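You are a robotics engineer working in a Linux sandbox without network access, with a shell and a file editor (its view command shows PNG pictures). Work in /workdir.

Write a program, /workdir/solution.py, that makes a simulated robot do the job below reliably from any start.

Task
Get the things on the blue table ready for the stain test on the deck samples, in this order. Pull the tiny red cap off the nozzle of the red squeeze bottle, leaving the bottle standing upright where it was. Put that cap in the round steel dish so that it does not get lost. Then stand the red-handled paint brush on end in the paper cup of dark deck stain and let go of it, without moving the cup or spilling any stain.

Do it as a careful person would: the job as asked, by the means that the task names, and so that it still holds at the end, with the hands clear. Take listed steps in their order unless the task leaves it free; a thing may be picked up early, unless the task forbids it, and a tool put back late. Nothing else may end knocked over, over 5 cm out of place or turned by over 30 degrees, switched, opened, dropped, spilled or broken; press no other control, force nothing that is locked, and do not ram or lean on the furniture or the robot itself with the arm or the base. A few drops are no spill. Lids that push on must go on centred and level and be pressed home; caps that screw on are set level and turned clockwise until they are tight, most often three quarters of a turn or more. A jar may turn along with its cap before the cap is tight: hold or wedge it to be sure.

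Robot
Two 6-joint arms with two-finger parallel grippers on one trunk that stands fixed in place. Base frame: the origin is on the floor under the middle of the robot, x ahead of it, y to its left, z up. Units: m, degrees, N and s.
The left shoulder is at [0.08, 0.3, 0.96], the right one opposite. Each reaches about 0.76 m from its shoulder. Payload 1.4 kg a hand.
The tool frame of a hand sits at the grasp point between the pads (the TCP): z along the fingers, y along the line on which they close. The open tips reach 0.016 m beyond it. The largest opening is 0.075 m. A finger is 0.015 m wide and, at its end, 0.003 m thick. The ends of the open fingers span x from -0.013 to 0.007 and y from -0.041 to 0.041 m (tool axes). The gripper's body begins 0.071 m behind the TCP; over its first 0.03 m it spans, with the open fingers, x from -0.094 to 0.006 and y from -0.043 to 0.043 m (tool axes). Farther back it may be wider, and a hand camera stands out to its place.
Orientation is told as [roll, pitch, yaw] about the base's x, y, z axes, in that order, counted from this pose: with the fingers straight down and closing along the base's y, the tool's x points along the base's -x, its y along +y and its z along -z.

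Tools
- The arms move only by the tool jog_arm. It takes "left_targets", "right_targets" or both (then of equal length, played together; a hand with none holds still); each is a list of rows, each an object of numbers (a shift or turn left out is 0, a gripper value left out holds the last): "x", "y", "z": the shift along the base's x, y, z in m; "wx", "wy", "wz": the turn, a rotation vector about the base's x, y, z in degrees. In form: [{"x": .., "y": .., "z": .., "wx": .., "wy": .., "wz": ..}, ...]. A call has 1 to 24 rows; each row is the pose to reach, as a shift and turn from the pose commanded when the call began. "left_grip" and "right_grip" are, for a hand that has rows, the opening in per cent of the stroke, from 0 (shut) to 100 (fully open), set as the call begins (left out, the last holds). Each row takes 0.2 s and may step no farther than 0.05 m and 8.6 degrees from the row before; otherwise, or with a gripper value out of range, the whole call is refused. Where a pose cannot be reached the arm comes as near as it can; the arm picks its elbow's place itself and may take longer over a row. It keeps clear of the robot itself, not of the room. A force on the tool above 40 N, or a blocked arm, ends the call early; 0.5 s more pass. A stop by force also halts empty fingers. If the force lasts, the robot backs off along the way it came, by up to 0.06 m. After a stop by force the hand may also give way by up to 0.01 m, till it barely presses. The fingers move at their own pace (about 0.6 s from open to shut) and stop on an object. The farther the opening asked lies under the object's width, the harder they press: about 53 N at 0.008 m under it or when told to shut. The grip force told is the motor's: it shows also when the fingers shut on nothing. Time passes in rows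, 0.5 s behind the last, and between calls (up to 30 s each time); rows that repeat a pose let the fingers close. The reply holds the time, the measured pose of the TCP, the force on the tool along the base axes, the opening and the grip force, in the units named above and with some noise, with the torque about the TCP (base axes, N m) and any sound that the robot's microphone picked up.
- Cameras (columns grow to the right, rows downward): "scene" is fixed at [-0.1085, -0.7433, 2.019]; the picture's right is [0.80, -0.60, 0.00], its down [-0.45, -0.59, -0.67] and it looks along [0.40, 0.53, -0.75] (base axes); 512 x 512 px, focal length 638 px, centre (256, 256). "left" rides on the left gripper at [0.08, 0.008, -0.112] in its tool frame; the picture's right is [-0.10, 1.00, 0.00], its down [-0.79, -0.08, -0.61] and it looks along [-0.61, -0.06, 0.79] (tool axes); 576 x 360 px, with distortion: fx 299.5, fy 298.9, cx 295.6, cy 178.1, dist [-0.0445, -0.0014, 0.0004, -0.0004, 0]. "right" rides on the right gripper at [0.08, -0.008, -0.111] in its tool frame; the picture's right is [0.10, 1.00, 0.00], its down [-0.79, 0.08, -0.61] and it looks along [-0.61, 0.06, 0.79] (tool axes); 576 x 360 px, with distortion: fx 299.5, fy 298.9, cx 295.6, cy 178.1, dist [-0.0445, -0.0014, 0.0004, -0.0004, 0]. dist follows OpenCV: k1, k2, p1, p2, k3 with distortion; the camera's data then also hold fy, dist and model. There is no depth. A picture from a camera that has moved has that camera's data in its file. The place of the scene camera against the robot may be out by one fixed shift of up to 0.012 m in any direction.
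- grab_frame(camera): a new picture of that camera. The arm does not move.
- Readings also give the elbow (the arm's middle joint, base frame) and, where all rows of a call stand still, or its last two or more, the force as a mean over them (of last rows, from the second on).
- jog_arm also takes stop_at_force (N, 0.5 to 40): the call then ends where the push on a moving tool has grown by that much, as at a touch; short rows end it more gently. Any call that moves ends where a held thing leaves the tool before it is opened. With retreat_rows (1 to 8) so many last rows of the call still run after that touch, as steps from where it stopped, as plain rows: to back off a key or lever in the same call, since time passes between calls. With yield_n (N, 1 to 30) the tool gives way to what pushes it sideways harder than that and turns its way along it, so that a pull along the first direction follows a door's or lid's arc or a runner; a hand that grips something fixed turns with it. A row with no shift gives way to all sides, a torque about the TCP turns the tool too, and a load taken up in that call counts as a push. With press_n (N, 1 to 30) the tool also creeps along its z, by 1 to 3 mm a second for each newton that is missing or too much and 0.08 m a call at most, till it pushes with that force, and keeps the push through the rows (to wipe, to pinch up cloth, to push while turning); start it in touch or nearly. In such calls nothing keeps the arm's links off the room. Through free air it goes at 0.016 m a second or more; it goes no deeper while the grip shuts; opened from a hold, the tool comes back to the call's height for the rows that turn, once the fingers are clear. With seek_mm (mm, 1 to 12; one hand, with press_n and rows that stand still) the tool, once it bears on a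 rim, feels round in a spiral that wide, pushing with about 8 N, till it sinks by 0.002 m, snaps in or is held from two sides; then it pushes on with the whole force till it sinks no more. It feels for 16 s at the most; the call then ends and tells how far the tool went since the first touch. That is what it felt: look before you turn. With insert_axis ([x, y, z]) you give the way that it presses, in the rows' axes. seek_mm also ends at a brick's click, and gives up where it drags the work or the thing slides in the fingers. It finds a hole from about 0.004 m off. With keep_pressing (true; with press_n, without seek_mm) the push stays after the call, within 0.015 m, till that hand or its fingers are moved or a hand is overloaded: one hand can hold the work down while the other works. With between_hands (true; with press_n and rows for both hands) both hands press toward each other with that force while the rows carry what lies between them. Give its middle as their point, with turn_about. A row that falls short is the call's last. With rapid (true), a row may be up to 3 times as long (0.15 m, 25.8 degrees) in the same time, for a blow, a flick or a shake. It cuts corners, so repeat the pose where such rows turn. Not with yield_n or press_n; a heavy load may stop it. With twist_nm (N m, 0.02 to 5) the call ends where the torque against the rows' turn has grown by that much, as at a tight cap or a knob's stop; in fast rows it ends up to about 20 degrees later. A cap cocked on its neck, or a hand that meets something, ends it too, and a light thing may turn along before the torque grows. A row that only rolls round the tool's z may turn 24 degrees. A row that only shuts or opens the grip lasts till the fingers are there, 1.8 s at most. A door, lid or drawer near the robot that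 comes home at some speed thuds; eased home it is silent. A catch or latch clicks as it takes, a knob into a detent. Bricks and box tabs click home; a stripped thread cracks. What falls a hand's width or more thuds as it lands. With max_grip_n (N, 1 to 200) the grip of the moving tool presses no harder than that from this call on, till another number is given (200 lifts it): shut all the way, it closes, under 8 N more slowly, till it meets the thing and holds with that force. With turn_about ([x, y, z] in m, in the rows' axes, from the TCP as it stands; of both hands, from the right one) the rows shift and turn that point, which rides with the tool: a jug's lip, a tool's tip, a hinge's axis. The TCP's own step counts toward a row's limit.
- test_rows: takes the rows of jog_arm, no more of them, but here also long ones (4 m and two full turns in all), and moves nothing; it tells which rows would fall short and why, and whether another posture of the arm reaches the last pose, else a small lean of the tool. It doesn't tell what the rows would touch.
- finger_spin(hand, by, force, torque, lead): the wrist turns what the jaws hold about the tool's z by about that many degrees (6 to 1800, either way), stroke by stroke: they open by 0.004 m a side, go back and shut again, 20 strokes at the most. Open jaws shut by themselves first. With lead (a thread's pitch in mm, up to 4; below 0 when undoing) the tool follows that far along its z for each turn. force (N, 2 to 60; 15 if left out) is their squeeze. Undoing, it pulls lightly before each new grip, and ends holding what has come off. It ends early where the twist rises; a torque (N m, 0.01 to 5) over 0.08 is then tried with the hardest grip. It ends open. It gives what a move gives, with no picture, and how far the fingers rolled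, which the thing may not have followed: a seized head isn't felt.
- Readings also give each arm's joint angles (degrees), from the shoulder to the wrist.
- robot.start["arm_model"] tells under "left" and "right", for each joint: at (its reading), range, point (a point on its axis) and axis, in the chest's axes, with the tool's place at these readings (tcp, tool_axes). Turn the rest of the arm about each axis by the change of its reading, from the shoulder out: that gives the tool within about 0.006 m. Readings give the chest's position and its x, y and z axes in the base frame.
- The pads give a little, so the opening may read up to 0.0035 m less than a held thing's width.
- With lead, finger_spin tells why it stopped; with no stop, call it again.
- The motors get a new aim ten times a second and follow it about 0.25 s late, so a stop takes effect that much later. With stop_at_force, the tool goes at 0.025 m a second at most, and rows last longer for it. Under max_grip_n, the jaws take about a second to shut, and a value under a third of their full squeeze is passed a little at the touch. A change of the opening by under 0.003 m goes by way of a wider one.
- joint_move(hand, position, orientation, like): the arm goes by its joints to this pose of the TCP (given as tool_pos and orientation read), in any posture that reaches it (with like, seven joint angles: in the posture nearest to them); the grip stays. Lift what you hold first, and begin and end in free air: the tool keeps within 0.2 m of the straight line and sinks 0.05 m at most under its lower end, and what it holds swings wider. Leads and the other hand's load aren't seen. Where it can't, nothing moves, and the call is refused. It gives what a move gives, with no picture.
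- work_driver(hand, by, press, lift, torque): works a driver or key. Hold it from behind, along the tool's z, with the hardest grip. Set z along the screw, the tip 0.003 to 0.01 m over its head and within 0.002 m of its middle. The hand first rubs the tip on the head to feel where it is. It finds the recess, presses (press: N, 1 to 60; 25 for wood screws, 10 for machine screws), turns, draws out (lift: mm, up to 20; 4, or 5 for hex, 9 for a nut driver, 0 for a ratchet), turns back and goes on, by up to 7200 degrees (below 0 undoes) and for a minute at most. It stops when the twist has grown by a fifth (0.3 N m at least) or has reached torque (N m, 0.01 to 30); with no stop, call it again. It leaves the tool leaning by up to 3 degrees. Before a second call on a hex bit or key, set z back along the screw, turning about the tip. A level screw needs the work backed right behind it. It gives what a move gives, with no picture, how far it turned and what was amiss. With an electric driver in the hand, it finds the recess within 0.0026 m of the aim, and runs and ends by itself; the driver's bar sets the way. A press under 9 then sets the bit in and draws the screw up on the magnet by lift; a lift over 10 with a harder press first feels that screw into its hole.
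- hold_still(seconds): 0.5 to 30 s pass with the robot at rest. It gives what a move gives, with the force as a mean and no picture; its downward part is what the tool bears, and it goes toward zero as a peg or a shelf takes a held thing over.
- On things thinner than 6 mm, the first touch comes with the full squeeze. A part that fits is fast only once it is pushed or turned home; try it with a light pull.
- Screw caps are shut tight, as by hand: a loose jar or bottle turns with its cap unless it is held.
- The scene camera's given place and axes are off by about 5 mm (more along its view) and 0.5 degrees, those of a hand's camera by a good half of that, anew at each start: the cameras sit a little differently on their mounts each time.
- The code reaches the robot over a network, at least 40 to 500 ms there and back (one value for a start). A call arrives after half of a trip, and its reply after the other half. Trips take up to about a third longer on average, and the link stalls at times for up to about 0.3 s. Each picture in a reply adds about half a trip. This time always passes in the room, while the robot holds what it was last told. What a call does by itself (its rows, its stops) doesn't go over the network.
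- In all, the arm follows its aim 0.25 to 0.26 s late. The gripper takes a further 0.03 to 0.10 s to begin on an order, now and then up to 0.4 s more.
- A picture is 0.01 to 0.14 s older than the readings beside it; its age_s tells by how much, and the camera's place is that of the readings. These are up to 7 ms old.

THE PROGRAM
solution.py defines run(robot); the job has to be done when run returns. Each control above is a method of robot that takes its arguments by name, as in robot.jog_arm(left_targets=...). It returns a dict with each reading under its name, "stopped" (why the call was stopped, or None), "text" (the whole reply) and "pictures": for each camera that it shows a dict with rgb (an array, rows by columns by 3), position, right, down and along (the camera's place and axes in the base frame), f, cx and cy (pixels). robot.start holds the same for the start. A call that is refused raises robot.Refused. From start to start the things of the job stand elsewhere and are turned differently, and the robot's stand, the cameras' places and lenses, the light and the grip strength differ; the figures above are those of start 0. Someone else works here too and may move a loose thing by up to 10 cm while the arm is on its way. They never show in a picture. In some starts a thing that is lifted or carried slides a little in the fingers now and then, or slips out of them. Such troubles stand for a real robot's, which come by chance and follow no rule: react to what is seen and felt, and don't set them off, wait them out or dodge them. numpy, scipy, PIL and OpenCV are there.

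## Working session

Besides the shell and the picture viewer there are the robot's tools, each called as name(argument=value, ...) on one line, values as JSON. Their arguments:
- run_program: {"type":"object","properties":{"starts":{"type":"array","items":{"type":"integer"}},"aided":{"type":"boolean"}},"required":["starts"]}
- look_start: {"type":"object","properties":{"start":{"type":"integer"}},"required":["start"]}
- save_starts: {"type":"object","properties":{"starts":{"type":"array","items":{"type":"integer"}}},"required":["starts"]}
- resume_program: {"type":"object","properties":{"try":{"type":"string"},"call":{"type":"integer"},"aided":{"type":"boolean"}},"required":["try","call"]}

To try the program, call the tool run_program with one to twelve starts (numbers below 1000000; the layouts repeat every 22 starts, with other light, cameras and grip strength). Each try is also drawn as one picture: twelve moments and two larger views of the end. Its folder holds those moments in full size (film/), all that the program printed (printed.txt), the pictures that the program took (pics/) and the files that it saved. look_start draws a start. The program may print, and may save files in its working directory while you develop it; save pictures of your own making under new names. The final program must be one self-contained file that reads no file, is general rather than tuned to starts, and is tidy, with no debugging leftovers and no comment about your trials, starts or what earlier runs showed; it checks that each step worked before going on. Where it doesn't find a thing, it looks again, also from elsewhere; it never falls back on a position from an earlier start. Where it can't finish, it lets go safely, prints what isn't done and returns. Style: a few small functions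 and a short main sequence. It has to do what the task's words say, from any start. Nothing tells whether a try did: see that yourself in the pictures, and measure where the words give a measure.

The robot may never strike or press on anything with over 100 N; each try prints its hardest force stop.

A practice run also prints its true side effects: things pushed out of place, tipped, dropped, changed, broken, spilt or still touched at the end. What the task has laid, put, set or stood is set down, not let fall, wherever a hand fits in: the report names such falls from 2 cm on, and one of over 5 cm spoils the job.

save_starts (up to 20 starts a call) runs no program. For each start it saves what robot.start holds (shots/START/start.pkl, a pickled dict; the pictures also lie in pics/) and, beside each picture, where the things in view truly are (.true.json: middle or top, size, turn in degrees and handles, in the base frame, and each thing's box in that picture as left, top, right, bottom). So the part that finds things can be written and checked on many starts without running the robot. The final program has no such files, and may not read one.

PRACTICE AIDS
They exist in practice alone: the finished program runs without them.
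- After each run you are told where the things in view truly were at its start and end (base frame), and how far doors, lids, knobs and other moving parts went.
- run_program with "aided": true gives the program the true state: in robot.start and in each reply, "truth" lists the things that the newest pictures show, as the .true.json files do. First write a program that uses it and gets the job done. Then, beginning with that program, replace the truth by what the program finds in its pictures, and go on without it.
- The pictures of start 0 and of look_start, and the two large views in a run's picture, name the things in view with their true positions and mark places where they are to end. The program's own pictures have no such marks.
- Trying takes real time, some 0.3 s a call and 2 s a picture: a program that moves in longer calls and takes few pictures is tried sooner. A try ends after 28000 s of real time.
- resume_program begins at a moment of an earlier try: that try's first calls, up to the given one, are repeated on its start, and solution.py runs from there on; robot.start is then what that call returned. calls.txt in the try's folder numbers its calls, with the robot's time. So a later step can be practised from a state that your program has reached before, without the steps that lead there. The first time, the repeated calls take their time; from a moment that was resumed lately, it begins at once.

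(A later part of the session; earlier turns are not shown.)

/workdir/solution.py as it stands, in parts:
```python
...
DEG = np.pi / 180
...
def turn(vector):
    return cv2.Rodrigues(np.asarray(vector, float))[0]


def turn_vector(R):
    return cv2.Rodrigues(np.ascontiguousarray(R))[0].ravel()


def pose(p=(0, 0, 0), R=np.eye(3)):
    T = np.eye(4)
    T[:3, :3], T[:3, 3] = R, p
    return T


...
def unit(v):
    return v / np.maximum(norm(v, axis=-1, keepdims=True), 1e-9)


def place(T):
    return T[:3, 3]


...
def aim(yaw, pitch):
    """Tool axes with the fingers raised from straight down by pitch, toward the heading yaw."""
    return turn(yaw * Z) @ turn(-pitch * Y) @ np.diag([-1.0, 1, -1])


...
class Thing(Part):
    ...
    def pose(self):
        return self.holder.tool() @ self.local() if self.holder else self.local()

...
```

run_program(starts=[66,67,68,69,70,71,72,73,74,76,77,78])

```text
start 66: the program ran to its end; ended at 302 s after 186 calls; force stops 0; side effects: none; picture: runs/021_start66/film.png
truly, at the start (base frame, m): red squeeze bottle middle [0.727, 0.015, 1.006], turned -180.0 degrees; nozzle cap middle [0.727, 0.015, 1.119], turned -180.0 degrees; steel parts dish middle [0.454, 0.183, 0.921], turned 121.0 degrees; paint brush middle [0.442, -0.085, 0.908], turned -28.0 degrees; stain cup top [0.634, -0.24, 0.905], turned 45.0 degrees
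truly, at the end (base frame, m): red squeeze bottle middle [0.727, 0.015, 0.995]; nozzle cap middle [0.447, 0.184, 0.92], turned -152.0 degrees; steel parts dish middle [0.454, 0.183, 0.921], turned 121.0 degrees; paint brush middle [0.664, -0.237, 1.009], turned -174.0 degrees; stain cup top [0.634, -0.241, 0.905], turned 46.0 degrees
truly, parts that move: drill direction switch slides from 0 (shut) to 6 (open) mm: 0 at the start, 0 to 0 on the way, 0 at the end; drill clutch ring turns from 0 (shut) to 330 (open) degrees: 210 at the start, 210 to 210 on the way, 210 at the end; drill trigger slides from 0 (shut) to 8 (open) mm: -0 at the start, -0 to -0 on the way, -0 at the end; drill chuck turns from 0 (shut) to 360 (open) degrees: 0 at the start, 0 to 0 on the way, 0 at the end; stain remover spray trigger turns from 0 (shut) to 20 (open) degrees: -0 at the start, -0 to -0 on the way, -0 at the end
at call 46: Could not yet pull the cap off the bottle: the cap did not come off.
at call 99: Could not yet stand the brush in the cup: the brush has been moved.
All done.

start 67: the program ran to its end; ended at 198 s after 132 calls; force stops 0; side effects: none; picture: runs/021_start67/film.png
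truly, at the start (base frame, m): red squeeze bottle middle [0.579, 0.17, 1.006], turned -95.0 degrees; steel parts dish middle [0.37, 0.238, 0.921], turned -93.0 degrees; paint brush middle [0.447, 0.004, 0.908], turned -38.0 degrees; cup of deck stain middle [0.518, -0.217, 0.956], turned -170.0 degrees
truly, at the end (base frame, m): red squeeze bottle middle [0.579, 0.17, 1.006], turned -95.0 degrees; steel parts dish middle [0.37, 0.238, 0.921], turned -93.0 degrees; paint brush middle [0.546, -0.211, 1.01], turned -167.0 degrees; stain cup top [0.518, -0.217, 0.905], turned -170.0 degrees
truly, parts that move: drill chuck turns from 0 (shut) to 360 (open) degrees: 0 at the start, 0 to 0 on the way, 0 at the end; drill clutch ring turns from 0 (shut) to 330 (open) degrees: 210 at the start, 210 to 210 on the way, 210 at the end; drill direction switch slides from 0 (shut) to 6 (open) mm: 0 at the start, 0 to 0 on the way, 0 at the end; drill trigger slides from 0 (shut) to 8 (open) mm: -0 at the start, -0 to -0 on the way, -0 at the end
at call 81: Could not yet stand the brush in the cup: the brush has been moved.
All done.

start 68: the program ran to its end; ended at 229 s after 145 calls; force stops 0; side effects: none; picture: runs/021_start68/film.png
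truly, at the start (base frame, m): red squeeze bottle middle [0.788, 0.303, 1.006], turned 23.0 degrees; steel parts dish middle [0.451, 0.174, 0.921], turned -96.0 degrees; paint brush middle [0.448, -0.069, 0.908], turned -129.0 degrees; cup of deck stain middle [0.647, -0.199, 0.956], turned -50.0 degrees
truly, at the end (base frame, m): red squeeze bottle middle [0.789, 0.307, 0.995]; steel parts dish middle [0.451, 0.174, 0.921], turned -96.0 degrees; paint brush middle [0.676, -0.191, 1.009], turned -165.0 degrees; stain cup top [0.647, -0.199, 0.905], turned -50.0 degrees
truly, parts that move: drill chuck turns from 0 (shut) to 360 (open) degrees: 0 at the start, 0 to 0 on the way, 0 at the end; drill clutch ring turns from 0 (shut) to 330 (open) degrees: 210 at the start, 210 to 210 on the way, 210 at the end; drill direction switch slides from 0 (shut) to 6 (open) mm: 0 at the start, 0 to 0 on the way, 0 at the end; drill trigger slides from 0 (shut) to 8 (open) mm: -0 at the start, -0 to -0 on the way, -0 at the end; stain remover spray trigger turns from 0 (shut) to 20 (open) degrees: -0 at the start, -0 to -0 on the way, -0 at the end
at call 43: Could not yet pull the cap off the bottle: the cap did not come off.
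All done.

start 69: the program ran to its end; ended at 171 s after 107 calls; force stops 0; side effects: none; picture: runs/021_start69/film.png
truly, at the start (base frame, m): red squeeze bottle middle [0.665, 0.147, 1.006], turned -76.0 degrees; nozzle cap middle [0.665, 0.147, 1.119], turned -76.0 degrees; steel parts dish middle [0.512, 0.15, 0.921], turned -69.0 degrees; paint brush middle [0.403, -0.072, 0.908], turned -114.0 degrees; stain cup top [0.552, -0.142, 0.905], turned 77.0 degrees
truly, at the end (base frame, m): red squeeze bottle middle [0.665, 0.147, 1.006], turned -76.0 degrees; nozzle cap middle [0.531, 0.144, 0.918], turned -109.0 degrees; steel parts dish middle [0.512, 0.15, 0.921], turned -69.0 degrees; paint brush middle [0.581, -0.135, 1.009], turned -167.0 degrees; stain cup top [0.552, -0.142, 0.905], turned 76.0 degrees
truly, parts that move: drill chuck turns from 0 (shut) to 360 (open) degrees: 0 at the start, 0 to 0 on the way, 0 at the end; drill clutch ring turns from 0 (shut) to 330 (open) degrees: 210 at the start, 210 to 210 on the way, 210 at the end; drill direction switch slides from 0 (shut) to 6 (open) mm: 0 at the start, 0 to 0 on the way, 0 at the end; drill trigger slides from 0 (shut) to 8 (open) mm: -0 at the start, -0 to -0 on the way, -0 at the end
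All done.

start 70: the program ran to its end; ended at 184 s after 128 calls; force stops 0; side effects: none; picture: runs/021_start70/film.png
truly, at the start (base frame, m): red squeeze bottle middle [0.723, 0.073, 1.006], turned 103.0 degrees; steel parts dish middle [0.381, 0.248, 0.921], turned -48.0 degrees; paint brush middle [0.4, -0.124, 0.908], turned -97.0 degrees; stain cup top [0.669, -0.198, 0.905], turned -17.0 degrees
truly, at the end (base frame, m): red squeeze bottle middle [0.723, 0.073, 1.006], turned 103.0 degrees; steel parts dish middle [0.381, 0.248, 0.921], turned -48.0 degrees; paint brush middle [0.698, -0.193, 1.01], turned -170.0 degrees; stain cup top [0.669, -0.198, 0.905], turned -17.0 degrees
truly, parts that move: drill direction switch slides from 0 (shut) to 6 (open) mm: 0 at the start, 0 to 0 on the way, 0 at the end; drill clutch ring turns from 0 (shut) to 330 (open) degrees: 210 at the start, 210 to 210 on the way, 210 at the end; drill chuck turns from 0 (shut) to 360 (open) degrees: 0 at the start, 0 to 0 on the way, 0 at the end; drill trigger slides from 0 (shut) to 8 (open) mm: -0 at the start, -0 to -0 on the way, -0 at the end; stain remover spray trigger turns from 0 (shut) to 20 (open) degrees: -0 at the start, -0 to -0 on the way, -0 at the end
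at call 70: Could not yet stand the brush in the cup: the brush has been moved.
All done.

start 71: the program ran to its end; ended at 211 s after 153 calls; force stops 0; side effects: none; picture: runs/021_start71/film.png
truly, at the start (base frame, m): red squeeze bottle middle [0.604, -0.018, 1.006], turned -77.0 degrees; nozzle cap middle [0.604, -0.018, 1.119], turned -77.0 degrees; steel parts dish middle [0.44, 0.014, 0.921], turned -155.0 degrees; paint brush middle [0.495, -0.246, 0.908], turned -138.0 degrees; stain cup top [0.526, -0.417, 0.905], turned -127.0 degrees; cup of deck stain middle [0.526, -0.417, 0.956], turned -127.0 degrees
truly, at the end (base frame, m): red squeeze bottle middle [0.601, -0.02, 1.006], turned -77.0 degrees; nozzle cap middle [0.457, 0.001, 0.918], turned -134.0 degrees; steel parts dish middle [0.44, 0.014, 0.921], turned -155.0 degrees; paint brush middle [0.554, -0.425, 1.01], turned 164.0 degrees; stain cup top [0.526, -0.417, 0.905], turned -127.0 degrees; cup of deck stain middle [0.526, -0.417, 0.956], turned -127.0 degrees
truly, parts that move: drill clutch ring turns from 0 (shut) to 330 (open) degrees: 210 at the start, 210 to 210 on the way, 210 at the end; drill direction switch slides from 0 (shut) to 6 (open) mm: 0 at the start, 0 to 0 on the way, 0 at the end; drill chuck turns from 0 (shut) to 360 (open) degrees: 0 at the start, 0 to 0 on the way, 0 at the end; drill trigger slides from 0 (shut) to 8 (open) mm: -0 at the start, -0 to -0 on the way, -0 at the end
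at call 59: Could not yet pull the cap off the bottle: the cap did not come off.
All done.

start 72: the program ran to its end; ended at 160 s after 111 calls; force stops 0; side effects: none; picture: runs/021_start72/film.png
truly, at the start (base frame, m): red squeeze bottle middle [0.747, -0.036, 1.006], turned -109.0 degrees; steel parts dish middle [0.471, 0.036, 0.921], turned -150.0 degrees; paint brush middle [0.431, -0.15, 0.908], turned -159.0 degrees; stain cup top [0.564, -0.356, 0.905], turned -120.0 degrees; cup of deck stain middle [0.564, -0.356, 0.956], turned -120.0 degrees
truly, at the end (base frame, m): red squeeze bottle middle [0.747, -0.036, 1.006], turned -109.0 degrees; steel parts dish middle [0.471, 0.036, 0.921], turned -150.0 degrees; paint brush middle [0.596, -0.359, 1.009], turned 175.0 degrees; stain cup top [0.566, -0.356, 0.905], turned -121.0 degrees
truly, parts that move: drill direction switch slides from 0 (shut) to 6 (open) mm: 0 at the start, 0 to 0 on the way, 0 at the end; drill trigger slides from 0 (shut) to 8 (open) mm: -0 at the start, -0 to -0 on the way, -0 at the end; drill clutch ring turns from 0 (shut) to 330 (open) degrees: 210 at the start, 210 to 210 on the way, 210 at the end; drill chuck turns from 0 (shut) to 360 (open) degrees: 0 at the start, 0 to 0 on the way, 0 at the end
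All done.

start 73: the program ran to its end; ended at 157 s after 110 calls; force stops 0; side effects: none; picture: runs/021_start73/film.png
truly, at the start (base frame, m): red squeeze bottle middle [0.698, 0.028, 1.006], turned 141.0 degrees; nozzle cap middle [0.698, 0.028, 1.119], turned 141.0 degrees; steel parts dish middle [0.392, 0.229, 0.921], turned 80.0 degrees; paint brush middle [0.468, -0.124, 0.908], turned -33.0 degrees; cup of deck stain middle [0.565, -0.3, 0.956], turned 87.0 degrees
truly, at the end (base frame, m): red squeeze bottle middle [0.698, 0.028, 1.006], turned 141.0 degrees; steel parts dish middle [0.392, 0.229, 0.921], turned 80.0 degrees; paint brush middle [0.595, -0.301, 1.009], turned 179.0 degrees; stain cup top [0.565, -0.3, 0.905], turned 87.0 degrees
truly, parts that move: drill direction switch slides from 0 (shut) to 6 (open) mm: 0 at the start, 0 to 0 on the way, 0 at the end; drill clutch ring turns from 0 (shut) to 330 (open) degrees: 210 at the start, 210 to 210 on the way, 210 at the end; drill trigger slides from 0 (shut) to 8 (open) mm: -0 at the start, -0 to -0 on the way, -0 at the end; drill chuck turns from 0 (shut) to 360 (open) degrees: 0 at the start, 0 to 0 on the way, 0 at the end; stain remover spray trigger turns from 0 (shut) to 20 (open) degrees: -0 at the start, -0 to -0 on the way, -0 at the end
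All done.

start 74: the program ran to its end; ended at 304 s after 223 calls; force stops 0; side effects: none; picture: runs/021_start74/film.png
truly, at the start (base frame, m): red squeeze bottle middle [0.679, 0.071, 1.006], turned -134.0 degrees; nozzle cap middle [0.679, 0.071, 1.119], turned -134.0 degrees; steel parts dish middle [0.433, 0.167, 0.921], turned -10.0 degrees; paint brush middle [0.494, -0.077, 0.908], turned -151.0 degrees; cup of deck stain middle [0.56, -0.338, 0.956], turned 126.0 degrees
truly, at the end (base frame, m): red squeeze bottle middle [0.679, 0.072, 1.006], turned -134.0 degrees; steel parts dish middle [0.433, 0.167, 0.921], turned -9.0 degrees; paint brush middle [0.589, -0.342, 1.01], turned 172.0 degrees; stain cup top [0.56, -0.338, 0.905], turned 126.0 degrees
truly, parts that move: drill chuck turns from 0 (shut) to 360 (open) degrees: 0 at the start, 0 to 0 on the way, 0 at the end; drill clutch ring turns from 0 (shut) to 330 (open) degrees: 210 at the start, 210 to 210 on the way, 210 at the end; drill direction switch slides from 0 (shut) to 6 (open) mm: 0 at the start, 0 to 0 on the way, 0 at the end; drill trigger slides from 0 (shut) to 8 (open) mm: -0 at the start, -0 to -0 on the way, -0 at the end
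at call 42: Could not yet pull the cap off the bottle: the cap did not come off.
at call 67: Could not yet pull the cap off the bottle: the cap did not come off.
at call 127: Could not yet stand the brush in the cup: the brush slipped out of the fingers.
All done.

start 76: the program ran to its end; ended at 170 s after 112 calls; force stops 0; side effects: none; picture: runs/021_start76/film.png
truly, at the start (base frame, m): red squeeze bottle middle [0.704, 0.296, 1.006], turned -103.0 degrees; nozzle cap middle [0.704, 0.296, 1.119], turned -103.0 degrees; steel parts dish middle [0.525, 0.231, 0.921], turned 172.0 degrees; paint brush middle [0.377, -0.138, 0.908], turned 105.0 degrees; stain cup top [0.578, -0.197, 0.905], turned -7.0 degrees; cup of deck stain middle [0.578, -0.197, 0.956], turned -7.0 degrees
truly, at the end (base frame, m): red squeeze bottle middle [0.704, 0.296, 1.006], turned -103.0 degrees; steel parts dish middle [0.525, 0.231, 0.921], turned 172.0 degrees; paint brush middle [0.608, -0.194, 1.009], turned -174.0 degrees; stain cup top [0.578, -0.197, 0.905], turned -7.0 degrees
truly, parts that move: drill chuck turns from 0 (shut) to 360 (open) degrees: 0 at the start, 0 to 0 on the way, 0 at the end; drill clutch ring turns from 0 (shut) to 330 (open) degrees: 210 at the start, 210 to 210 on the way, 210 at the end; drill direction switch slides from 0 (shut) to 6 (open) mm: 0 at the start, 0 to 0 on the way, 0 at the end; drill trigger slides from 0 (shut) to 8 (open) mm: -0 at the start, -0 to -0 on the way, -0 at the end
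All done.

start 77: the program ran to its end; ended at 176 s after 120 calls; force stops 0; side effects: none; picture: runs/021_start77/film.png
truly, at the start (base frame, m): red squeeze bottle middle [0.801, 0.212, 1.006], turned -88.0 degrees; nozzle cap middle [0.801, 0.212, 1.119], turned -88.0 degrees; steel parts dish middle [0.42, 0.071, 0.921], turned -146.0 degrees; paint brush middle [0.508, -0.166, 0.908], turned -144.0 degrees; stain cup top [0.697, -0.241, 0.905], turned -149.0 degrees; cup of deck stain middle [0.697, -0.241, 0.956], turned -149.0 degrees
truly, at the end (base frame, m): red squeeze bottle middle [0.801, 0.212, 1.006], turned -88.0 degrees; nozzle cap middle [0.409, 0.08, 0.918], turned -123.0 degrees; steel parts dish middle [0.42, 0.071, 0.921], turned -146.0 degrees; paint brush middle [0.726, -0.235, 1.01], turned -169.0 degrees; stain cup top [0.697, -0.241, 0.905], turned -149.0 degrees
truly, parts that move: drill chuck turns from 0 (shut) to 360 (open) degrees: 0 at the start, 0 to 0 on the way, 0 at the end; drill clutch ring turns from 0 (shut) to 330 (open) degrees: 210 at the start, 210 to 210 on the way, 210 at the end; drill direction switch slides from 0 (shut) to 6 (open) mm: 0 at the start, 0 to 0 on the way, 0 at the end; stain remover spray trigger turns from 0 (shut) to 20 (open) degrees: -0 at the start, -0 to -0 on the way, -0 at the end
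at call 66: Could not yet stand the brush in the cup: the brush has been moved.
All done.

start 78: the program ran to its end; ended at 200 s after 126 calls; force stops 0; side effects: none; picture: runs/021_start78/film.png
truly, at the start (base frame, m): red squeeze bottle middle [0.654, 0.133, 1.006], turned -92.0 degrees; steel parts dish middle [0.455, 0.199, 0.921], turned -87.0 degrees; paint brush middle [0.43, -0.055, 0.908], turned 110.0 degrees; cup of deck stain middle [0.686, -0.322, 0.956], turned -122.0 degrees
truly, at the end (base frame, m): red squeeze bottle middle [0.654, 0.133, 1.006], turned -92.0 degrees; steel parts dish middle [0.455, 0.199, 0.921], turned -87.0 degrees; paint brush middle [0.716, -0.324, 1.009], turned 177.0 degrees; stain cup top [0.686, -0.322, 0.905], turned -122.0 degrees
truly, parts that move: drill chuck turns from 0 (shut) to 360 (open) degrees: 0 at the start, 0 to 0 on the way, 0 at the end; drill clutch ring turns from 0 (shut) to 330 (open) degrees: 210 at the start, 210 to 210 on the way, 210 at the end; drill direction switch slides from 0 (shut) to 6 (open) mm: 0 at the start, 0 to 0 on the way, 0 at the end; drill trigger slides from 0 (shut) to 8 (open) mm: -0 at the start, -0 to -0 on the way, -0 at the end; stain remover spray trigger turns from 0 (shut) to 20 (open) degrees: -0 at the start, -0 to -0 on the way, -0 at the end
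at call 66: Could not yet stand the brush in the cup: the brush has been moved.
All done.
```

```bash
cd /workdir; for d in 66 68 71 74; do echo == $d; grep -n "tug\|take_hold\|!!\|TROUBLE\|nozzle" runs/021_start$d/trace.txt | cut -d: -f2- | cut -c1-160 | head -42; done
```

```text
== 66
40 pull_cap/take_hold left grip 0 0.0079 30.1
41 pull_cap/tug left calls 1 miss [ 0.   0.1 -3.7] [0.1 0.1 0. ] F [1.7, -0.2, 0.1] t 72.5 w 0.0079
42 pull_cap/tug left calls 1 miss [ 0.1  0.2 -4.1] [0.1 0.1 0. ] F [2.1, -1.0, -1.6] t 73.7 w 0.0079
43 !! pull_cap/tug/move/move/follow/jog {'heard': 'pop'}
43 pull_cap/tug left calls 1 miss [ 0.1 -0.  -5.6] [ 0.3  0.7 -0. ] F [0.1, 0.6, -2.0] t 74.8 w 0.0079
44 !! pull_cap/tug/move/move/follow/jog {'heard': 'snap'}
44 pull_cap/tug left calls 1 miss [ 1.1 -0.7 -9.4] [0.7 1.6 0.2] F [1.2, -0.1, -1.6] t 76.4 w 0.0079
45 pull_cap/tug left calls 1 miss [0.7 0.7 0.9] [0.5 1.  0.1] F [4.5, -0.8, -0.8] t 77.7 w 0.0079
46 pull_cap/tug/let_go left grip 0.045 0.0446 0.1
46 TROUBLE pull_cap/tug the cap did not come off
53 cap_on_nozzle True
68 pull_cap/take_hold left grip 0 0.0079 13.3
69 pull_cap/tug left calls 1 miss [-0.1 -0.5 -3.6] [-0.  0. -0.] F [-3.9, 1.2, -0.4] t 116.0 w 0.0079
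70 pull_cap/tug left calls 1 miss [ 0.4 -0.2 -3.8] [ 0.1  0.3 -0. ] F [-2.8, 1.4, -0.7] t 117.2 w 0.0079
71 pull_cap/tug left calls 1 miss [ 0.6 -0.2 -3.8] [ 0.2  0.4 -0. ] F [-2.2, 1.6, -1.9] t 118.3 w 0.0079
72 !! pull_cap/tug/move/move/follow/jog {'heard': 'pop'}
72 pull_cap/tug left calls 1 miss [ 1.3 -0.4 -3.2] [ 0.3  0.5 -0.1] F [-12.5, 5.0, -1.1] t 119.5 w 0.0079
73 pull_cap/tug left calls 1 miss [ 1.  -0.7 -5.9] [ 0.   0.4 -0. ] F [3.1, -0.9, -1.6] t 121.0 w 0.0079
74 pull_cap/tug left calls 1 miss [ 1.7 -0.2 -4.3] [0.3 0.2 0.1] F [6.5, -2.1, -2.4] t 122.6 w 0.0079
99 TROUBLE stand_brush/fetch_brush/pick_brush/watch the brush has been moved
116 stand_brush/fetch_brush/turn_brush/pick_brush/take_hold right grip 0 0.0232 53.1
142 stand_brush/fetch_brush/pick_brush/take_hold right grip 0 0.0242 52.9
== 68
36 pull_cap/take_hold left grip 0 0.0076 36.6
37 pull_cap/tug left calls 1 miss [ 0.  -0.  -3.8] [ 0.  -0.  -0.1] F [-2.0, 0.0, -0.9] t 69.0 w 0.0076
38 pull_cap/tug left calls 1 miss [ 0.2  0.2 -3.7] [0.  0.2 0. ] F [0.5, -0.4, -0.8] t 70.2 w 0.0076
39 pull_cap/tug left calls 1 miss [ 0.5  0.1 -4. ] [ 0.   0.4 -0.1] F [-4.0, -1.0, -1.6] t 71.3 w 0.0076
40 !! pull_cap/tug/move/move/follow/jog {'heard': 'pop'}
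40 pull_cap/tug left calls 1 miss [ 0.4  0.3 -3.6] [-0.1  0.6 -0. ] F [-1.9, 0.0, -1.8] t 72.5 w 0.0076
41 !! pull_cap/tug/move/move/follow/jog {'heard': 'snap'}
41 pull_cap/tug left calls 1 miss [  2.6  -0.7 -11.8] [-0.   2.2 -0. ] F [-15.1, 0.4, -2.6] t 74.3 w 0.0076
42 pull_cap/tug left calls 1 miss [0.8 0.5 1.4] [-0.1  0.7 -0.1] F [5.0, -0.5, 0.7] t 75.7 w 0.0076
43 pull_cap/tug/let_go left grip 0.045 0.0444 0.1
43 TROUBLE pull_cap/tug the cap did not come off
50 cap_on_nozzle True
66 pull_cap/take_hold left grip 0 0.0075 44.9
67 pull_cap/tug left calls 1 miss [ 0.4 -0.1 -4.1] [-0.   0.2 -0. ] F [-9.6, -1.6, -1.0] t 113.8 w 0.0075
68 pull_cap/tug left calls 1 miss [ 0.2 -0.1 -3.5] [-0.   0.2 -0. ] F [0.0, 0.0, -0.8] t 115.0 w 0.0075
69 pull_cap/tug left calls 1 miss [ 0.4  0.5 -4.1] [ 0.   0.4 -0. ] F [-8.4, 0.2, -3.0] t 116.2 w 0.0075
70 pull_cap/tug left calls 1 miss [ 0.6 -0.  -4.1] [ 0.   0.6 -0. ] F [-9.9, -0.8, -2.1] t 117.5 w 0.0075
71 pull_cap/tug left calls 1 miss [ 0.9 -0.4 -3.3] [ 0.   0.8 -0.1] F [-2.3, -0.6, -2.6] t 118.7 w 0.0075
72 pull_cap/tug left calls 1 miss [ 0.9 -0.1 -3.9] [ 0.   0.8 -0. ] F [-5.0, 0.4, -1.3] t 119.9 w 0.0075
73 pull_cap/tug left calls 1 miss [ 0.8  0.1 -4. ] [-0.   0.7 -0.1] F [-2.8, 0.4, -0.9] t 121.1 w 0.0075
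74 pull_cap/tug left calls 1 miss [ 0.8 -0.2 -3.6] [-0.1  0.7  0.2] F [-0.2, 1.1, -1.6] t 122.3 w 0.0075
75 pull_cap/tug left calls 1 miss [ 0.8  0.3 -3.9] [-0.1  0.7  0.2] F [-0.4, -0.4, -1.4] t 123.5 w 0.0075
76 pull_cap/tug left calls 1 miss [ 0.9  0.8 -4.2] [-0.1  0.7  0.1] F [-10.7, -0.4, -3.2] t 124.7 w 0.0073
77 pull_cap/tug left calls 1 miss [ 0.8 -0.8 -3.7] [-0.1  0.6  0.1] F [-1.7, -0.3, -1.9] t 125.8 w 0.0073
78 pull_cap/tug left calls 1 miss [ 0.9 -0.6 -4.2] [-0.   0.6 -0. ] F [-10.7, 0.0, -3.3] t 127.0 w 0.0073
79 pull_cap/tug left calls 1 miss [ 0.7  0.9 -3.8] [-0.   0.6  0.1] F [-7.5, -0.9, -2.9] t 128.2 w 0.0073
80 pull_cap/tug left calls 1 miss [ 0.5 -2.1 -3.4] [ 0.2  0.5 -0.5] F [-8.5, -0.2, -4.0] t 129.4 w 0.0073
81 !! pull_cap/tug/move/move/follow/jog {'heard': 'pop'}
81 pull_cap/tug left calls 1 miss [-1.7  0.6 14.8] [ 0.1 -3.  -0.1] F [-5.8, 0.1, -2.0] t 130.6 w 0.0073
111 stand_brush/fetch_brush/pick_brush/take_hold right grip 0 0.0238 57.3
== 71
40 pull_cap/take_hold left grip 0 0.0077 33.8
41 pull_cap/tug left calls 1 miss [-0.1 -0.  -3.9] [0.1 0.1 0. ] F [-0.7, 0.0, -1.3] t 65.5 w 0.0077
42 pull_cap/tug left calls 1 miss [-0.4 -0.2 -3.6] [0.3 0.5 0. ] F [0.8, -0.9, -1.0] t 66.6 w 0.0077
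43 pull_cap/tug left calls 1 miss [-0.1  0.5 -4. ] [0.3 0.7 0. ] F [-0.3, -1.1, -1.3] t 67.7 w 0.0076
44 pull_cap/tug left calls 1 miss [-0.3 -0.  -3.9] [0.4 0.7 0. ] F [-0.5, 0.2, -0.4] t 68.8 w 0.0076
45 pull_cap/tug left calls 1 miss [-0.3 -0.  -3.9] [0.4 0.7 0. ] F [0.0, -0.4, -0.6] t 69.8 w 0.0076
46 pull_cap/tug left calls 1 miss [-0.1  0.1 -4. ] [0.4 0.6 0. ] F [-1.5, 0.5, -1.8] t 70.9 w 0.0076
47 pull_cap/tug left calls 1 miss [-0.4 -0.3 -3.7] [0.3 0.6 0. ] F [-1.6, 0.6, -1.5] t 71.9 w 0.0076
48 pull_cap/tug left calls 1 miss [ 0.   0.4 -3.9] [0.3 0.5 0.1] F [0.9, -1.2, -1.0] t 73.0 w 0.0077
49 pull_cap/tug left calls 1 miss [-0.1  0.2 -3.9] [0.4 0.5 0. ] F [1.0, -1.2, -0.3] t 74.0 w 0.0077
50 pull_cap/tug left calls 1 miss [ 0.   0.5 -3.8] [ 0.3  0.4 -0.1] F [3.0, -2.9, -1.0] t 75.1 w 0.0078
51 pull_cap/tug left calls 1 miss [-0.2 -0.1 -4.1] [ 0.3  0.5 -0.1] F [-4.5, 1.6, -4.7] t 76.2 w 0.0078
52 pull_cap/tug left calls 1 miss [-0.2 -0.1 -3.8] [ 0.4  0.6 -0.1] F [-3.7, 1.7, -4.1] t 77.2 w 0.0078
53 pull_cap/tug left calls 1 miss [-0.2  0.1 -3.5] [ 0.4  0.6 -0.1] F [-2.8, 2.7, -5.1] t 78.2 w 0.0078
54 pull_cap/tug left calls 1 miss [-0.2 -0.3 -3.2] [0.3 0.4 0.2] F [-1.7, 0.6, -3.1] t 79.3 w 0.0078
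55 pull_cap/tug left calls 1 miss [ 0.6 -0.4  0.1] [-0.1 -0.2  0.3] F [-2.0, 1.1, -5.2] t 80.3 w 0.0078
58 pull_cap/tug left calls 3 miss [-0.3 -0.5  1.8] [-0.3 -0.2 -0.3] F [0.9, -0.9, -1.9] t 83.3 w 0.0077
59 pull_cap/tug/let_go left grip 0.045 0.0445 0.1
59 TROUBLE pull_cap/tug the cap did not come off
66 cap_on_nozzle True
82 pull_cap/take_hold left grip 0 0.0074 43.7
83 pull_cap/tug left calls 1 miss [-0.1 -0.1 -4. ] [0.  0.1 0. ] F [-2.6, 1.2, -1.4] t 117.9 w 0.0074
84 !! pull_cap/tug/move/move/follow/jog {'heard': 'pop'}
84 pull_cap/tug left calls 1 miss [ 0.3 -0.4 -0. ] [-0.1 -0.  -0.1] F [-0.8, 0.6, -2.0] t 119.0 w 0.0074
85 pull_cap/tug left calls 1 miss [ 0.4 -0.2 -5.6] [0.4 0.7 0. ] F [-3.8, 2.6, -3.6] t 120.5 w 0.0074
86 pull_cap/tug left calls 1 miss [ 1.4 -0.3 -0. ] [ 0.   0.  -0.1] F [5.5, -3.0, 0.6] t 122.0 w 0.0074
118 stand_brush/fetch_brush/pick_brush/take_hold right grip 0 0.0233 56.1
== 74
39 !! pull_cap/take_hold/grip/grip/jog {'heard': 'pop'}
39 pull_cap/take_hold left grip 0 0.0075 35.7
40 !! pull_cap/tug/move/move/follow/jog {'heard': 'snap'}
40 pull_cap/tug left calls 1 miss [ -0.9   0.1 -11.8] [ 0.4  1.3 -0.1] F [-3.7, 2.2, -3.4] t 60.4 w 0.0075
41 pull_cap/tug left calls 1 miss [-0.7  0.2  0.4] [0.4 1.1 0. ] F [2.7, -0.8, 0.6] t 61.3 w 0.0075
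42 pull_cap/tug/let_go left grip 0.045 0.0445 0.1
42 TROUBLE pull_cap/tug the cap did not come off
49 cap_on_nozzle True
64 !! pull_cap/take_hold/grip/grip/jog {'heard': 'pop'}
64 pull_cap/take_hold left grip 0 0.0074 38.2
65 !! pull_cap/tug/move/move/follow/jog {'heard': 'snap'}
65 pull_cap/tug left calls 1 miss [ -0.8  -0.2 -11.4] [ 0.4  1.2 -0.1] F [-4.9, 2.0, -4.3] t 91.5 w 0.0074
66 pull_cap/tug left calls 1 miss [-0.6 -0.1  0.8] [0.3 1.  0.2] F [2.3, -1.5, 1.7] t 92.4 w 0.0074
67 pull_cap/tug/let_go left grip 0.045 0.0447 0.2
67 TROUBLE pull_cap/tug the cap did not come off
74 cap_on_nozzle True
89 pull_cap/take_hold left grip 0 0.0082 6.2
90 pull_cap/tug left calls 1 miss [-0.2 -0.3 -3.9] [0. 0. 0.] F [-2.6, 1.1, -1.0] t 122.9 w 0.0082
91 pull_cap/tug left calls 1 miss [-0.3  0.2 -3.7] [0.1 0.4 0. ] F [-1.9, 0.2, -2.4] t 123.8 w 0.0082
92 !! pull_cap/tug/move/move/follow/jog {'heard': 'pop'}
92 pull_cap/tug left calls 1 miss [0.2 0.1 3.2] [-0.  -0.   0.2] F [5.1, -1.7, 2.3] t 124.8 w 0.0084
93 pull_cap/tug left calls 1 miss [ 0.2  0.3 -7.1] [0.1 0.4 0.1] F [-3.0, 0.5, -3.2] t 126.2 w 0.0084
94 pull_cap/tug left calls 1 miss [0.2 0.8 0.7] [0.  0.1 0.1] F [-5.8, 1.0, -3.0] t 127.5 w 0.0084
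126 stand_brush/fetch_brush/turn_brush/pick_brush/take_hold right grip 0 0.0234 55.1
127 !! stand_brush/fetch_brush/turn_brush/pick_brush/lift/follow/jog {'stopped': 'stopped in row 9 (right hand): the held thing left the tool; the commanded pos
127 TROUBLE stand_brush/fetch_brush/turn_brush/pick_brush/lift/follow/jog the brush slipped out of the fingers
162 stand_brush/fetch_brush/turn_brush/pick_brush/take_hold right grip 0 0.0235 54.8
185 stand_brush/fetch_brush/pick_brush/take_hold right grip 0 0.0238 55.0
```

View /workdir/runs/021_start66/film.png

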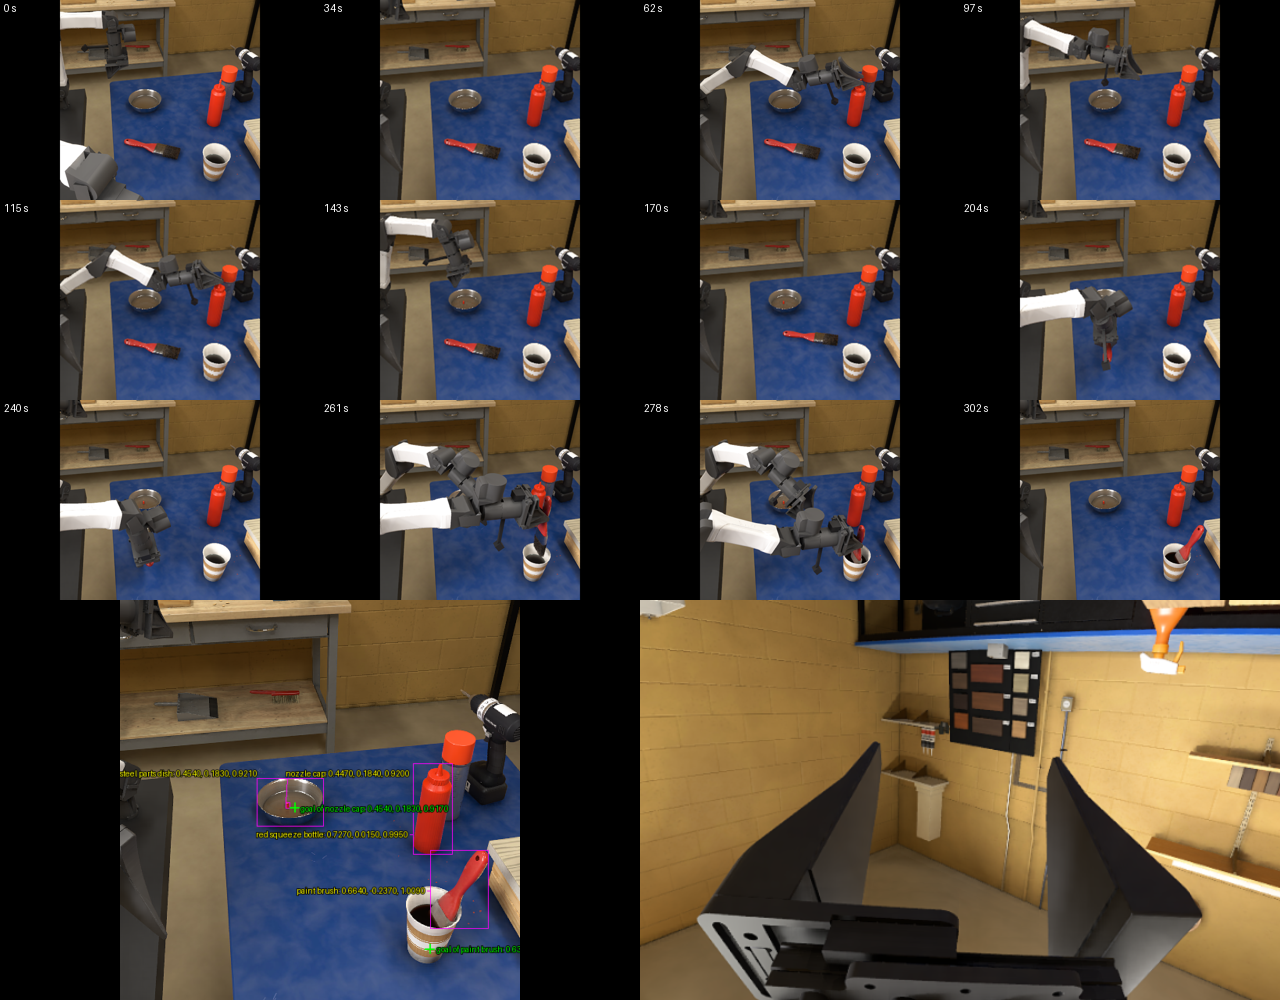

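```bash
cd /workdir; cat > dev/e9.py <<'E'
SIDE='left'; W=@W; FF=@F
def rd(r):
    roll, pitch, yaw = np.array(r[SIDE+"_orientation"]) * DEG
    return pose(r[SIDE+"_tool_pos"], turn(yaw * Z) @ turn(pitch * Y) @ turn(roll * X) @ aim(0, 0))
def show(k,r,T0):
    T=rd(r)
    print(k,((place(T)-place(T0))*1000).round(1),(turn_vector(T[:3,:3]@T0[:3,:3].T)/DEG).round(1),r[SIDE+'_force'][2],r[SIDE+'_grip_width'],r[SIDE+'_grip_force'],r.get('heard',''),r['stopped'] or '')
def run(robot):
    r=robot.jog_arm(**{SIDE+'_targets':[{}]})
    T0=rd(r); heard=''
    r=robot.jog_arm(**{SIDE+'_targets':[{}]*4, SIDE+'_grip':W/.75},max_grip_n=200); show('grip',r,T0); T0=rd(r)
    for k in range(20):
        heard+=r.get('heard') or ''
        loose=heard.rfind('pop')>heard.rfind('snap'); risen=place(rd(r))[2]-place(T0)[2]
        if loose and risen>.015 or not loose and risen>.005 or r['stopped']: break
        step=.012 if loose else .004
        T=rd(r); d=place(T0)-place(T); d[2]=step; w=turn_vector(T0[:3,:3]@T[:3,:3].T)/DEG
        w=w+unit(np.cross(T0[:3,2],Z))*FF*step*1000
        rows=[dict(zip(('x','y','z','wx','wy','wz'),(np.r_[d,w]*s).tolist())) for s in (.5,1)]
        r=robot.jog_arm(**{SIDE+'_targets':rows}); show(k,r,T0)
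E
sed 's/@W/6/;s/@F/0.12/' dev/e9.py | cat src/a*.py - > solution.py
```

```text
(no output)
```

resume_program(try="runs/021_start74", call=38)

```text
start 74: the program ran to its end; ended at 62 s after 7 calls; force stops 0; side effects: ketchup/cap is still touched; picture: runs/022_start74/film.png
truly, at the start (base frame, m): red squeeze bottle middle [0.679, 0.071, 1.006], turned -134.0 degrees; nozzle cap middle [0.679, 0.071, 1.119], turned -134.0 degrees; steel parts dish middle [0.433, 0.167, 0.921], turned -10.0 degrees; paint brush middle [0.494, -0.077, 0.908], turned -151.0 degrees; cup of deck stain middle [0.56, -0.338, 0.956], turned 126.0 degrees
truly, at the end (base frame, m): red squeeze bottle middle [0.679, 0.071, 1.006], turned -134.0 degrees; steel parts dish middle [0.433, 0.167, 0.921], turned -10.0 degrees; paint brush middle [0.494, -0.077, 0.908], turned -151.0 degrees; red can cap middle [0.858, 0.062, 1.082], turned -165.0 degrees; spray paint can middle [0.858, 0.062, 0.991], turned -165.0 degrees; drill clutch ring middle [0.967, 0.156, 1.108], turned to 210.0 degrees (shut 0.0, open 330.0); drill chuck middle [0.959, 0.195, 1.108], turned to 0.0 degrees (shut 0.0, open 360.0); cordless drill middle [0.976, 0.112, 1.044], turned -78.0 degrees; black battery pack middle [0.973, 0.129, 0.925], turned -78.0 degrees; plastic deck sample middle [0.927, -0.212, 0.988], turned -89.0 degrees
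truly, parts that move: drill chuck turns from 0 (shut) to 360 (open) degrees: 0 at the start, 0 to 0 on the way, 0 at the end; drill clutch ring turns from 0 (shut) to 330 (open) degrees: 210 at the start, 210 to 210 on the way, 210 at the end
grip [-0.1 -0.1  0.2] [-0.1 -0.  -0. ] 0.2 0.0075 40.6  
0 [0.  0.  0.2] [0. 0. 0.] -1.9 0.0075 40.0  
1 [0.1 0.1 0.8] [-0.  -0.  -0.1] 0.8 0.0075 40.7  
2 [ 1.  -0.3  8. ] [-0.3 -0.6 -0. ] 0.1 0.0075 40.1 pop 
3 [ 1.  -0.1 14.6] [-0.4 -1.  -0. ] -1.1 0.0075 40.3  
4 [ 0.3  0.5 26.2] [-0.6 -1.7 -0. ] -2.9 0.0075 40.3
```

resume_program(try="runs/021_start71", call=39)

```text
start 71: the program ran to its end; ended at 68 s after 7 calls; force stops 0; side effects: ketchup/cap is still touched; picture: runs/023_start71/film.png
truly, at the start (base frame, m): red squeeze bottle middle [0.604, -0.018, 1.006], turned -77.0 degrees; nozzle cap middle [0.604, -0.018, 1.119], turned -77.0 degrees; steel parts dish middle [0.44, 0.014, 0.921], turned -155.0 degrees; paint brush middle [0.495, -0.246, 0.908], turned -138.0 degrees; stain cup top [0.526, -0.417, 0.905], turned -127.0 degrees; cup of deck stain middle [0.526, -0.417, 0.956], turned -127.0 degrees
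truly, at the end (base frame, m): red squeeze bottle middle [0.604, -0.018, 0.995]; steel parts dish middle [0.44, 0.014, 0.921], turned -155.0 degrees; paint brush middle [0.495, -0.246, 0.908], turned -138.0 degrees; red can cap middle [0.808, 0.012, 1.082], turned -165.0 degrees; spray paint can middle [0.808, 0.012, 0.991], turned -165.0 degrees; plastic deck sample middle [0.877, -0.262, 0.988], turned -89.0 degrees; cup of deck stain middle [0.526, -0.417, 0.956], turned -127.0 degrees
grip [ 0.2  1.3 -3.5] [ 0.5  0.6 -0.1] -0.2 0.0075 42.2  
0 [-0.2 -0.5  0. ] [-0.  0.  0.] -1.0 0.0075 41.9  
1 [-0.2 -0.4  0.4] [-0.   0.   0.1] -0.9 0.0075 41.8  
2 [ 0.2 -0.8  4.3] [-0.3 -0.4 -0.4] 0.2 0.0075 41.7 pop 
3 [-0.1  0.1 11. ] [-0.6 -1.  -0. ] -3.2 0.0075 42.1  
4 [ 0.7 -0.1 26.5] [-0.9 -1.6  0.1] -2.7 0.0075 41.3
```

resume_program(try="runs/021_start68", call=35)

```text
start 68: the program ran to its end; ended at 88 s after 21 calls; force stops 0; side effects: ketchup/cap is still touched; picture: runs/024_start68/film.png
truly, at the start (base frame, m): red squeeze bottle middle [0.788, 0.303, 1.006], turned 23.0 degrees; steel parts dish middle [0.451, 0.174, 0.921], turned -96.0 degrees; paint brush middle [0.448, -0.069, 0.908], turned -129.0 degrees; cup of deck stain middle [0.647, -0.199, 0.956], turned -50.0 degrees
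truly, at the end (base frame, m): red squeeze bottle middle [0.789, 0.304, 1.009], turned 23.0 degrees; steel parts dish middle [0.451, 0.174, 0.921], turned -96.0 degrees; paint brush middle [0.448, -0.069, 0.908], turned -129.0 degrees; red can cap middle [0.858, 0.212, 1.082], turned -165.0 degrees; drill chuck middle [0.959, 0.345, 1.108], turned to 0.0 degrees (shut 0.0, open 360.0); spray paint can middle [0.858, 0.212, 0.991], turned -165.0 degrees; drill clutch ring middle [0.967, 0.306, 1.108], turned to 210.0 degrees (shut 0.0, open 330.0); drill direction switch middle [0.972, 0.269, 1.073], slid to 0.0 (shut 0.0, open 0.006); drill trigger middle [0.97, 0.291, 1.051], slid to -0.0 (shut 0.0, open 0.008); cordless drill middle [0.976, 0.262, 1.044], turned -78.0 degrees; black battery pack middle [0.973, 0.279, 0.925], turned -78.0 degrees; plastic deck sample middle [0.927, -0.062, 0.988], turned -89.0 degrees
truly, parts that move: drill chuck turns from 0 (shut) to 360 (open) degrees: 0 at the start, 0 to 0 on the way, 0 at the end; drill clutch ring turns from 0 (shut) to 330 (open) degrees: 210 at the start, 210 to 210 on the way, 210 at the end; drill direction switch slides from 0 (shut) to 6 (open) mm: 0 at the start, 0 to 0 on the way, 0 at the end; drill trigger slides from 0 (shut) to 8 (open) mm: -0 at the start, -0 to -0 on the way, -0 at the end
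grip [0.  0.3 0. ] [-0.2  0.   0.1] 0.4 0.0075 41.9  
0 [0.1 0.  0. ] [-0.1 -0.1 -0.1] 0.4 0.0075 43.2  
1 [0.2 0.  0. ] [-0.  -0.1 -0.2] -2.4 0.0075 42.3  
2 [0.1 0.  0.7] [-0.1  0.  -0. ] -0.8 0.0075 42.8  
3 [1.  0.  0.6] [-0.   0.1 -0.2] -1.2 0.0075 42.8 pop 
4 [2.1 0.1 1. ] [-0.   0.7 -0. ] -3.1 0.0075 42.2 snap 
5 [ 2.  -0.1  1.7] [0.  0.5 0.1] -0.8 0.0075 42.4  
6 [0.6 0.1 2. ] [ 0.  -0.3  0. ] 0.2 0.0075 42.2  
7 [0.8 0.  1.7] [-0.  -0.3  0.2] -1.9 0.0075 42.3  
8 [ 0.7 -0.3  2. ] [ 0.1 -0.3 -0.2] -2.3 0.0075 42.8  
9 [ 0.7 -0.4  1.6] [ 0.  -0.3  0. ] -3.5 0.0075 42.4  
10 [ 0.5 -0.2  2.5] [ 0.  -0.3  0. ] -3.0 0.0075 42.7  
11 [ 0.9 -0.1  2.4] [ 0. -0.  0.] -4.0 0.0075 42.3  
12 [1.  0.  2.3] [-0.1  0.2  0.1] -4.9 0.0075 42.4  
13 [0.9 0.8 3.1] [-0.   0.3 -0.1] -5.4 0.0075 43.4  
14 [1.  1.2 3. ] [-0.1  0.3  0.2] -4.3 0.0075 42.3  
15 [1.2 0.8 2.9] [-0.   0.3  0.2] -6.4 0.0075 42.5  
16 [1.1 0.3 3.3] [0.  0.2 0.1] -4.6 0.0075 42.6  
17 [0.9 0.5 4.2] [-0.1  0.1 -0.1] -4.9 0.0075 42.4  
18 [ 0.7 -0.1  5.8] [ 0.1 -0.2 -0.1] -5.4 0.0075 42.5
```

resume_program(try="runs/021_start66", call=39)

```text
start 66: the program ran to its end; ended at 76 s after 8 calls; force stops 0; side effects: ketchup/cap is still touched; picture: runs/025_start66/film.png
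truly, at the start (base frame, m): red squeeze bottle middle [0.727, 0.015, 1.006], turned -180.0 degrees; nozzle cap middle [0.727, 0.015, 1.119], turned -180.0 degrees; steel parts dish middle [0.454, 0.183, 0.921], turned 121.0 degrees; paint brush middle [0.442, -0.085, 0.908], turned -28.0 degrees; stain cup top [0.634, -0.24, 0.905], turned 45.0 degrees
truly, at the end (base frame, m): red squeeze bottle middle [0.727, 0.015, 0.995]; steel parts dish middle [0.454, 0.183, 0.921], turned 121.0 degrees; paint brush middle [0.442, -0.085, 0.908], turned -28.0 degrees; stain cup top [0.634, -0.24, 0.905], turned 45.0 degrees; red can cap middle [0.808, 0.112, 1.082], turned -165.0 degrees; spray paint can middle [0.808, 0.112, 0.991], turned -165.0 degrees; drill direction switch middle [0.922, 0.169, 1.073], slid to 0.0 (shut 0.0, open 0.006); cordless drill middle [0.926, 0.162, 1.044], turned -78.0 degrees; drill clutch ring middle [0.917, 0.206, 1.108], turned to 210.0 degrees (shut 0.0, open 330.0); plastic deck sample middle [0.877, -0.162, 0.988], turned -89.0 degrees; drill trigger middle [0.92, 0.191, 1.051], slid to -0.0 (shut 0.0, open 0.008); drill chuck middle [0.909, 0.245, 1.108], turned to 0.0 degrees (shut 0.0, open 360.0); cup of deck stain middle [0.634, -0.24, 0.956], turned 45.0 degrees; black battery pack middle [0.923, 0.179, 0.925], turned -78.0 degrees; treated pine sample middle [0.877, -0.308, 0.988], turned -90.0 degrees; pine plank middle [0.882, -0.317, 0.957], turned -90.0 degrees
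truly, parts that move: drill direction switch slides from 0 (shut) to 6 (open) mm: 0 at the start, 0 to 0 on the way, 0 at the end; drill clutch ring turns from 0 (shut) to 330 (open) degrees: 210 at the start, 210 to 210 on the way, 210 at the end; drill trigger slides from 0 (shut) to 8 (open) mm: -0 at the start, -0 to -0 on the way, -0 at the end; drill chuck turns from 0 (shut) to 360 (open) degrees: 0 at the start, 0 to 0 on the way, 0 at the end
grip [-0.1  0.4 -0.3] [ 0.1 -0.   0.1] 0.7 0.0076 39.5  
0 [-0.1 -0.2  0.3] [ 0.1 -0.  -0.3] -0.6 0.0076 38.9  
1 [-0.3 -0.2  0.4] [-0.1 -0.1 -0.2] -0.8 0.0076 38.9  
2 [-0.1 -0.5  1.1] [-0.2 -0.1  0.2] -2.0 0.0076 39.7  
3 [ 0.5 -0.5  0.5] [0.1 0.3 0.2] -1.0 0.0076 39.7  
4 [0.1 0.3 8.7] [-0.4 -0.9  0. ] -2.2 0.0076 39.0 pop 
5 [ 0.4 -0.6 19.7] [-0.4 -1.7  0.1] -2.1 0.0076 38.7
```

```bash
cd /workdir; sed 's/@W/7.7/;s/@F/0.12/' dev/e9.py | cat src/a*.py - > solution.py
```

```text
(no output)
```

resume_program(try="runs/021_start68", call=35)

```text
start 68: the program ran to its end; ended at 66 s after 2 calls; force stops 0; side effects: ketchup/cap is still touched; picture: runs/026_start68/film.png
truly, at the start (base frame, m): red squeeze bottle middle [0.788, 0.303, 1.006], turned 23.0 degrees; steel parts dish middle [0.451, 0.174, 0.921], turned -96.0 degrees; paint brush middle [0.448, -0.069, 0.908], turned -129.0 degrees; cup of deck stain middle [0.647, -0.199, 0.956], turned -50.0 degrees
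truly, at the end (base frame, m): red squeeze bottle middle [0.788, 0.303, 1.006], turned 23.0 degrees; nozzle cap middle [0.788, 0.303, 1.119], turned 23.0 degrees; steel parts dish middle [0.451, 0.174, 0.921], turned -96.0 degrees; paint brush middle [0.448, -0.069, 0.908], turned -129.0 degrees; red can cap middle [0.858, 0.212, 1.082], turned -165.0 degrees; spray paint can middle [0.858, 0.212, 0.991], turned -165.0 degrees; drill chuck middle [0.959, 0.345, 1.108], turned to 0.0 degrees (shut 0.0, open 360.0); drill clutch ring middle [0.967, 0.306, 1.108], turned to 210.0 degrees (shut 0.0, open 330.0); drill direction switch middle [0.972, 0.269, 1.073], slid to 0.0 (shut 0.0, open 0.006); drill trigger middle [0.97, 0.291, 1.051], slid to -0.0 (shut 0.0, open 0.008); cordless drill middle [0.976, 0.262, 1.044], turned -78.0 degrees; black battery pack middle [0.973, 0.279, 0.925], turned -78.0 degrees; plastic deck sample middle [0.927, -0.062, 0.988], turned -89.0 degrees
truly, parts that move: drill chuck turns from 0 (shut) to 360 (open) degrees: 0 at the start, 0 to 0 on the way, 0 at the end; drill clutch ring turns from 0 (shut) to 330 (open) degrees: 210 at the start, 210 to 210 on the way, 210 at the end; drill direction switch slides from 0 (shut) to 6 (open) mm: 0 at the start, 0 to 0 on the way, 0 at the end; drill trigger slides from 0 (shut) to 8 (open) mm: -0 at the start, -0 to -0 on the way, -0 at the end
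grip [0.  0.2 0.3] [-0.2 -0.1 -0. ] -0.6 0.0116 0.2  stopped in row 3 (left hand): the held thing left the tool; the commanded pose is now the measured one
```

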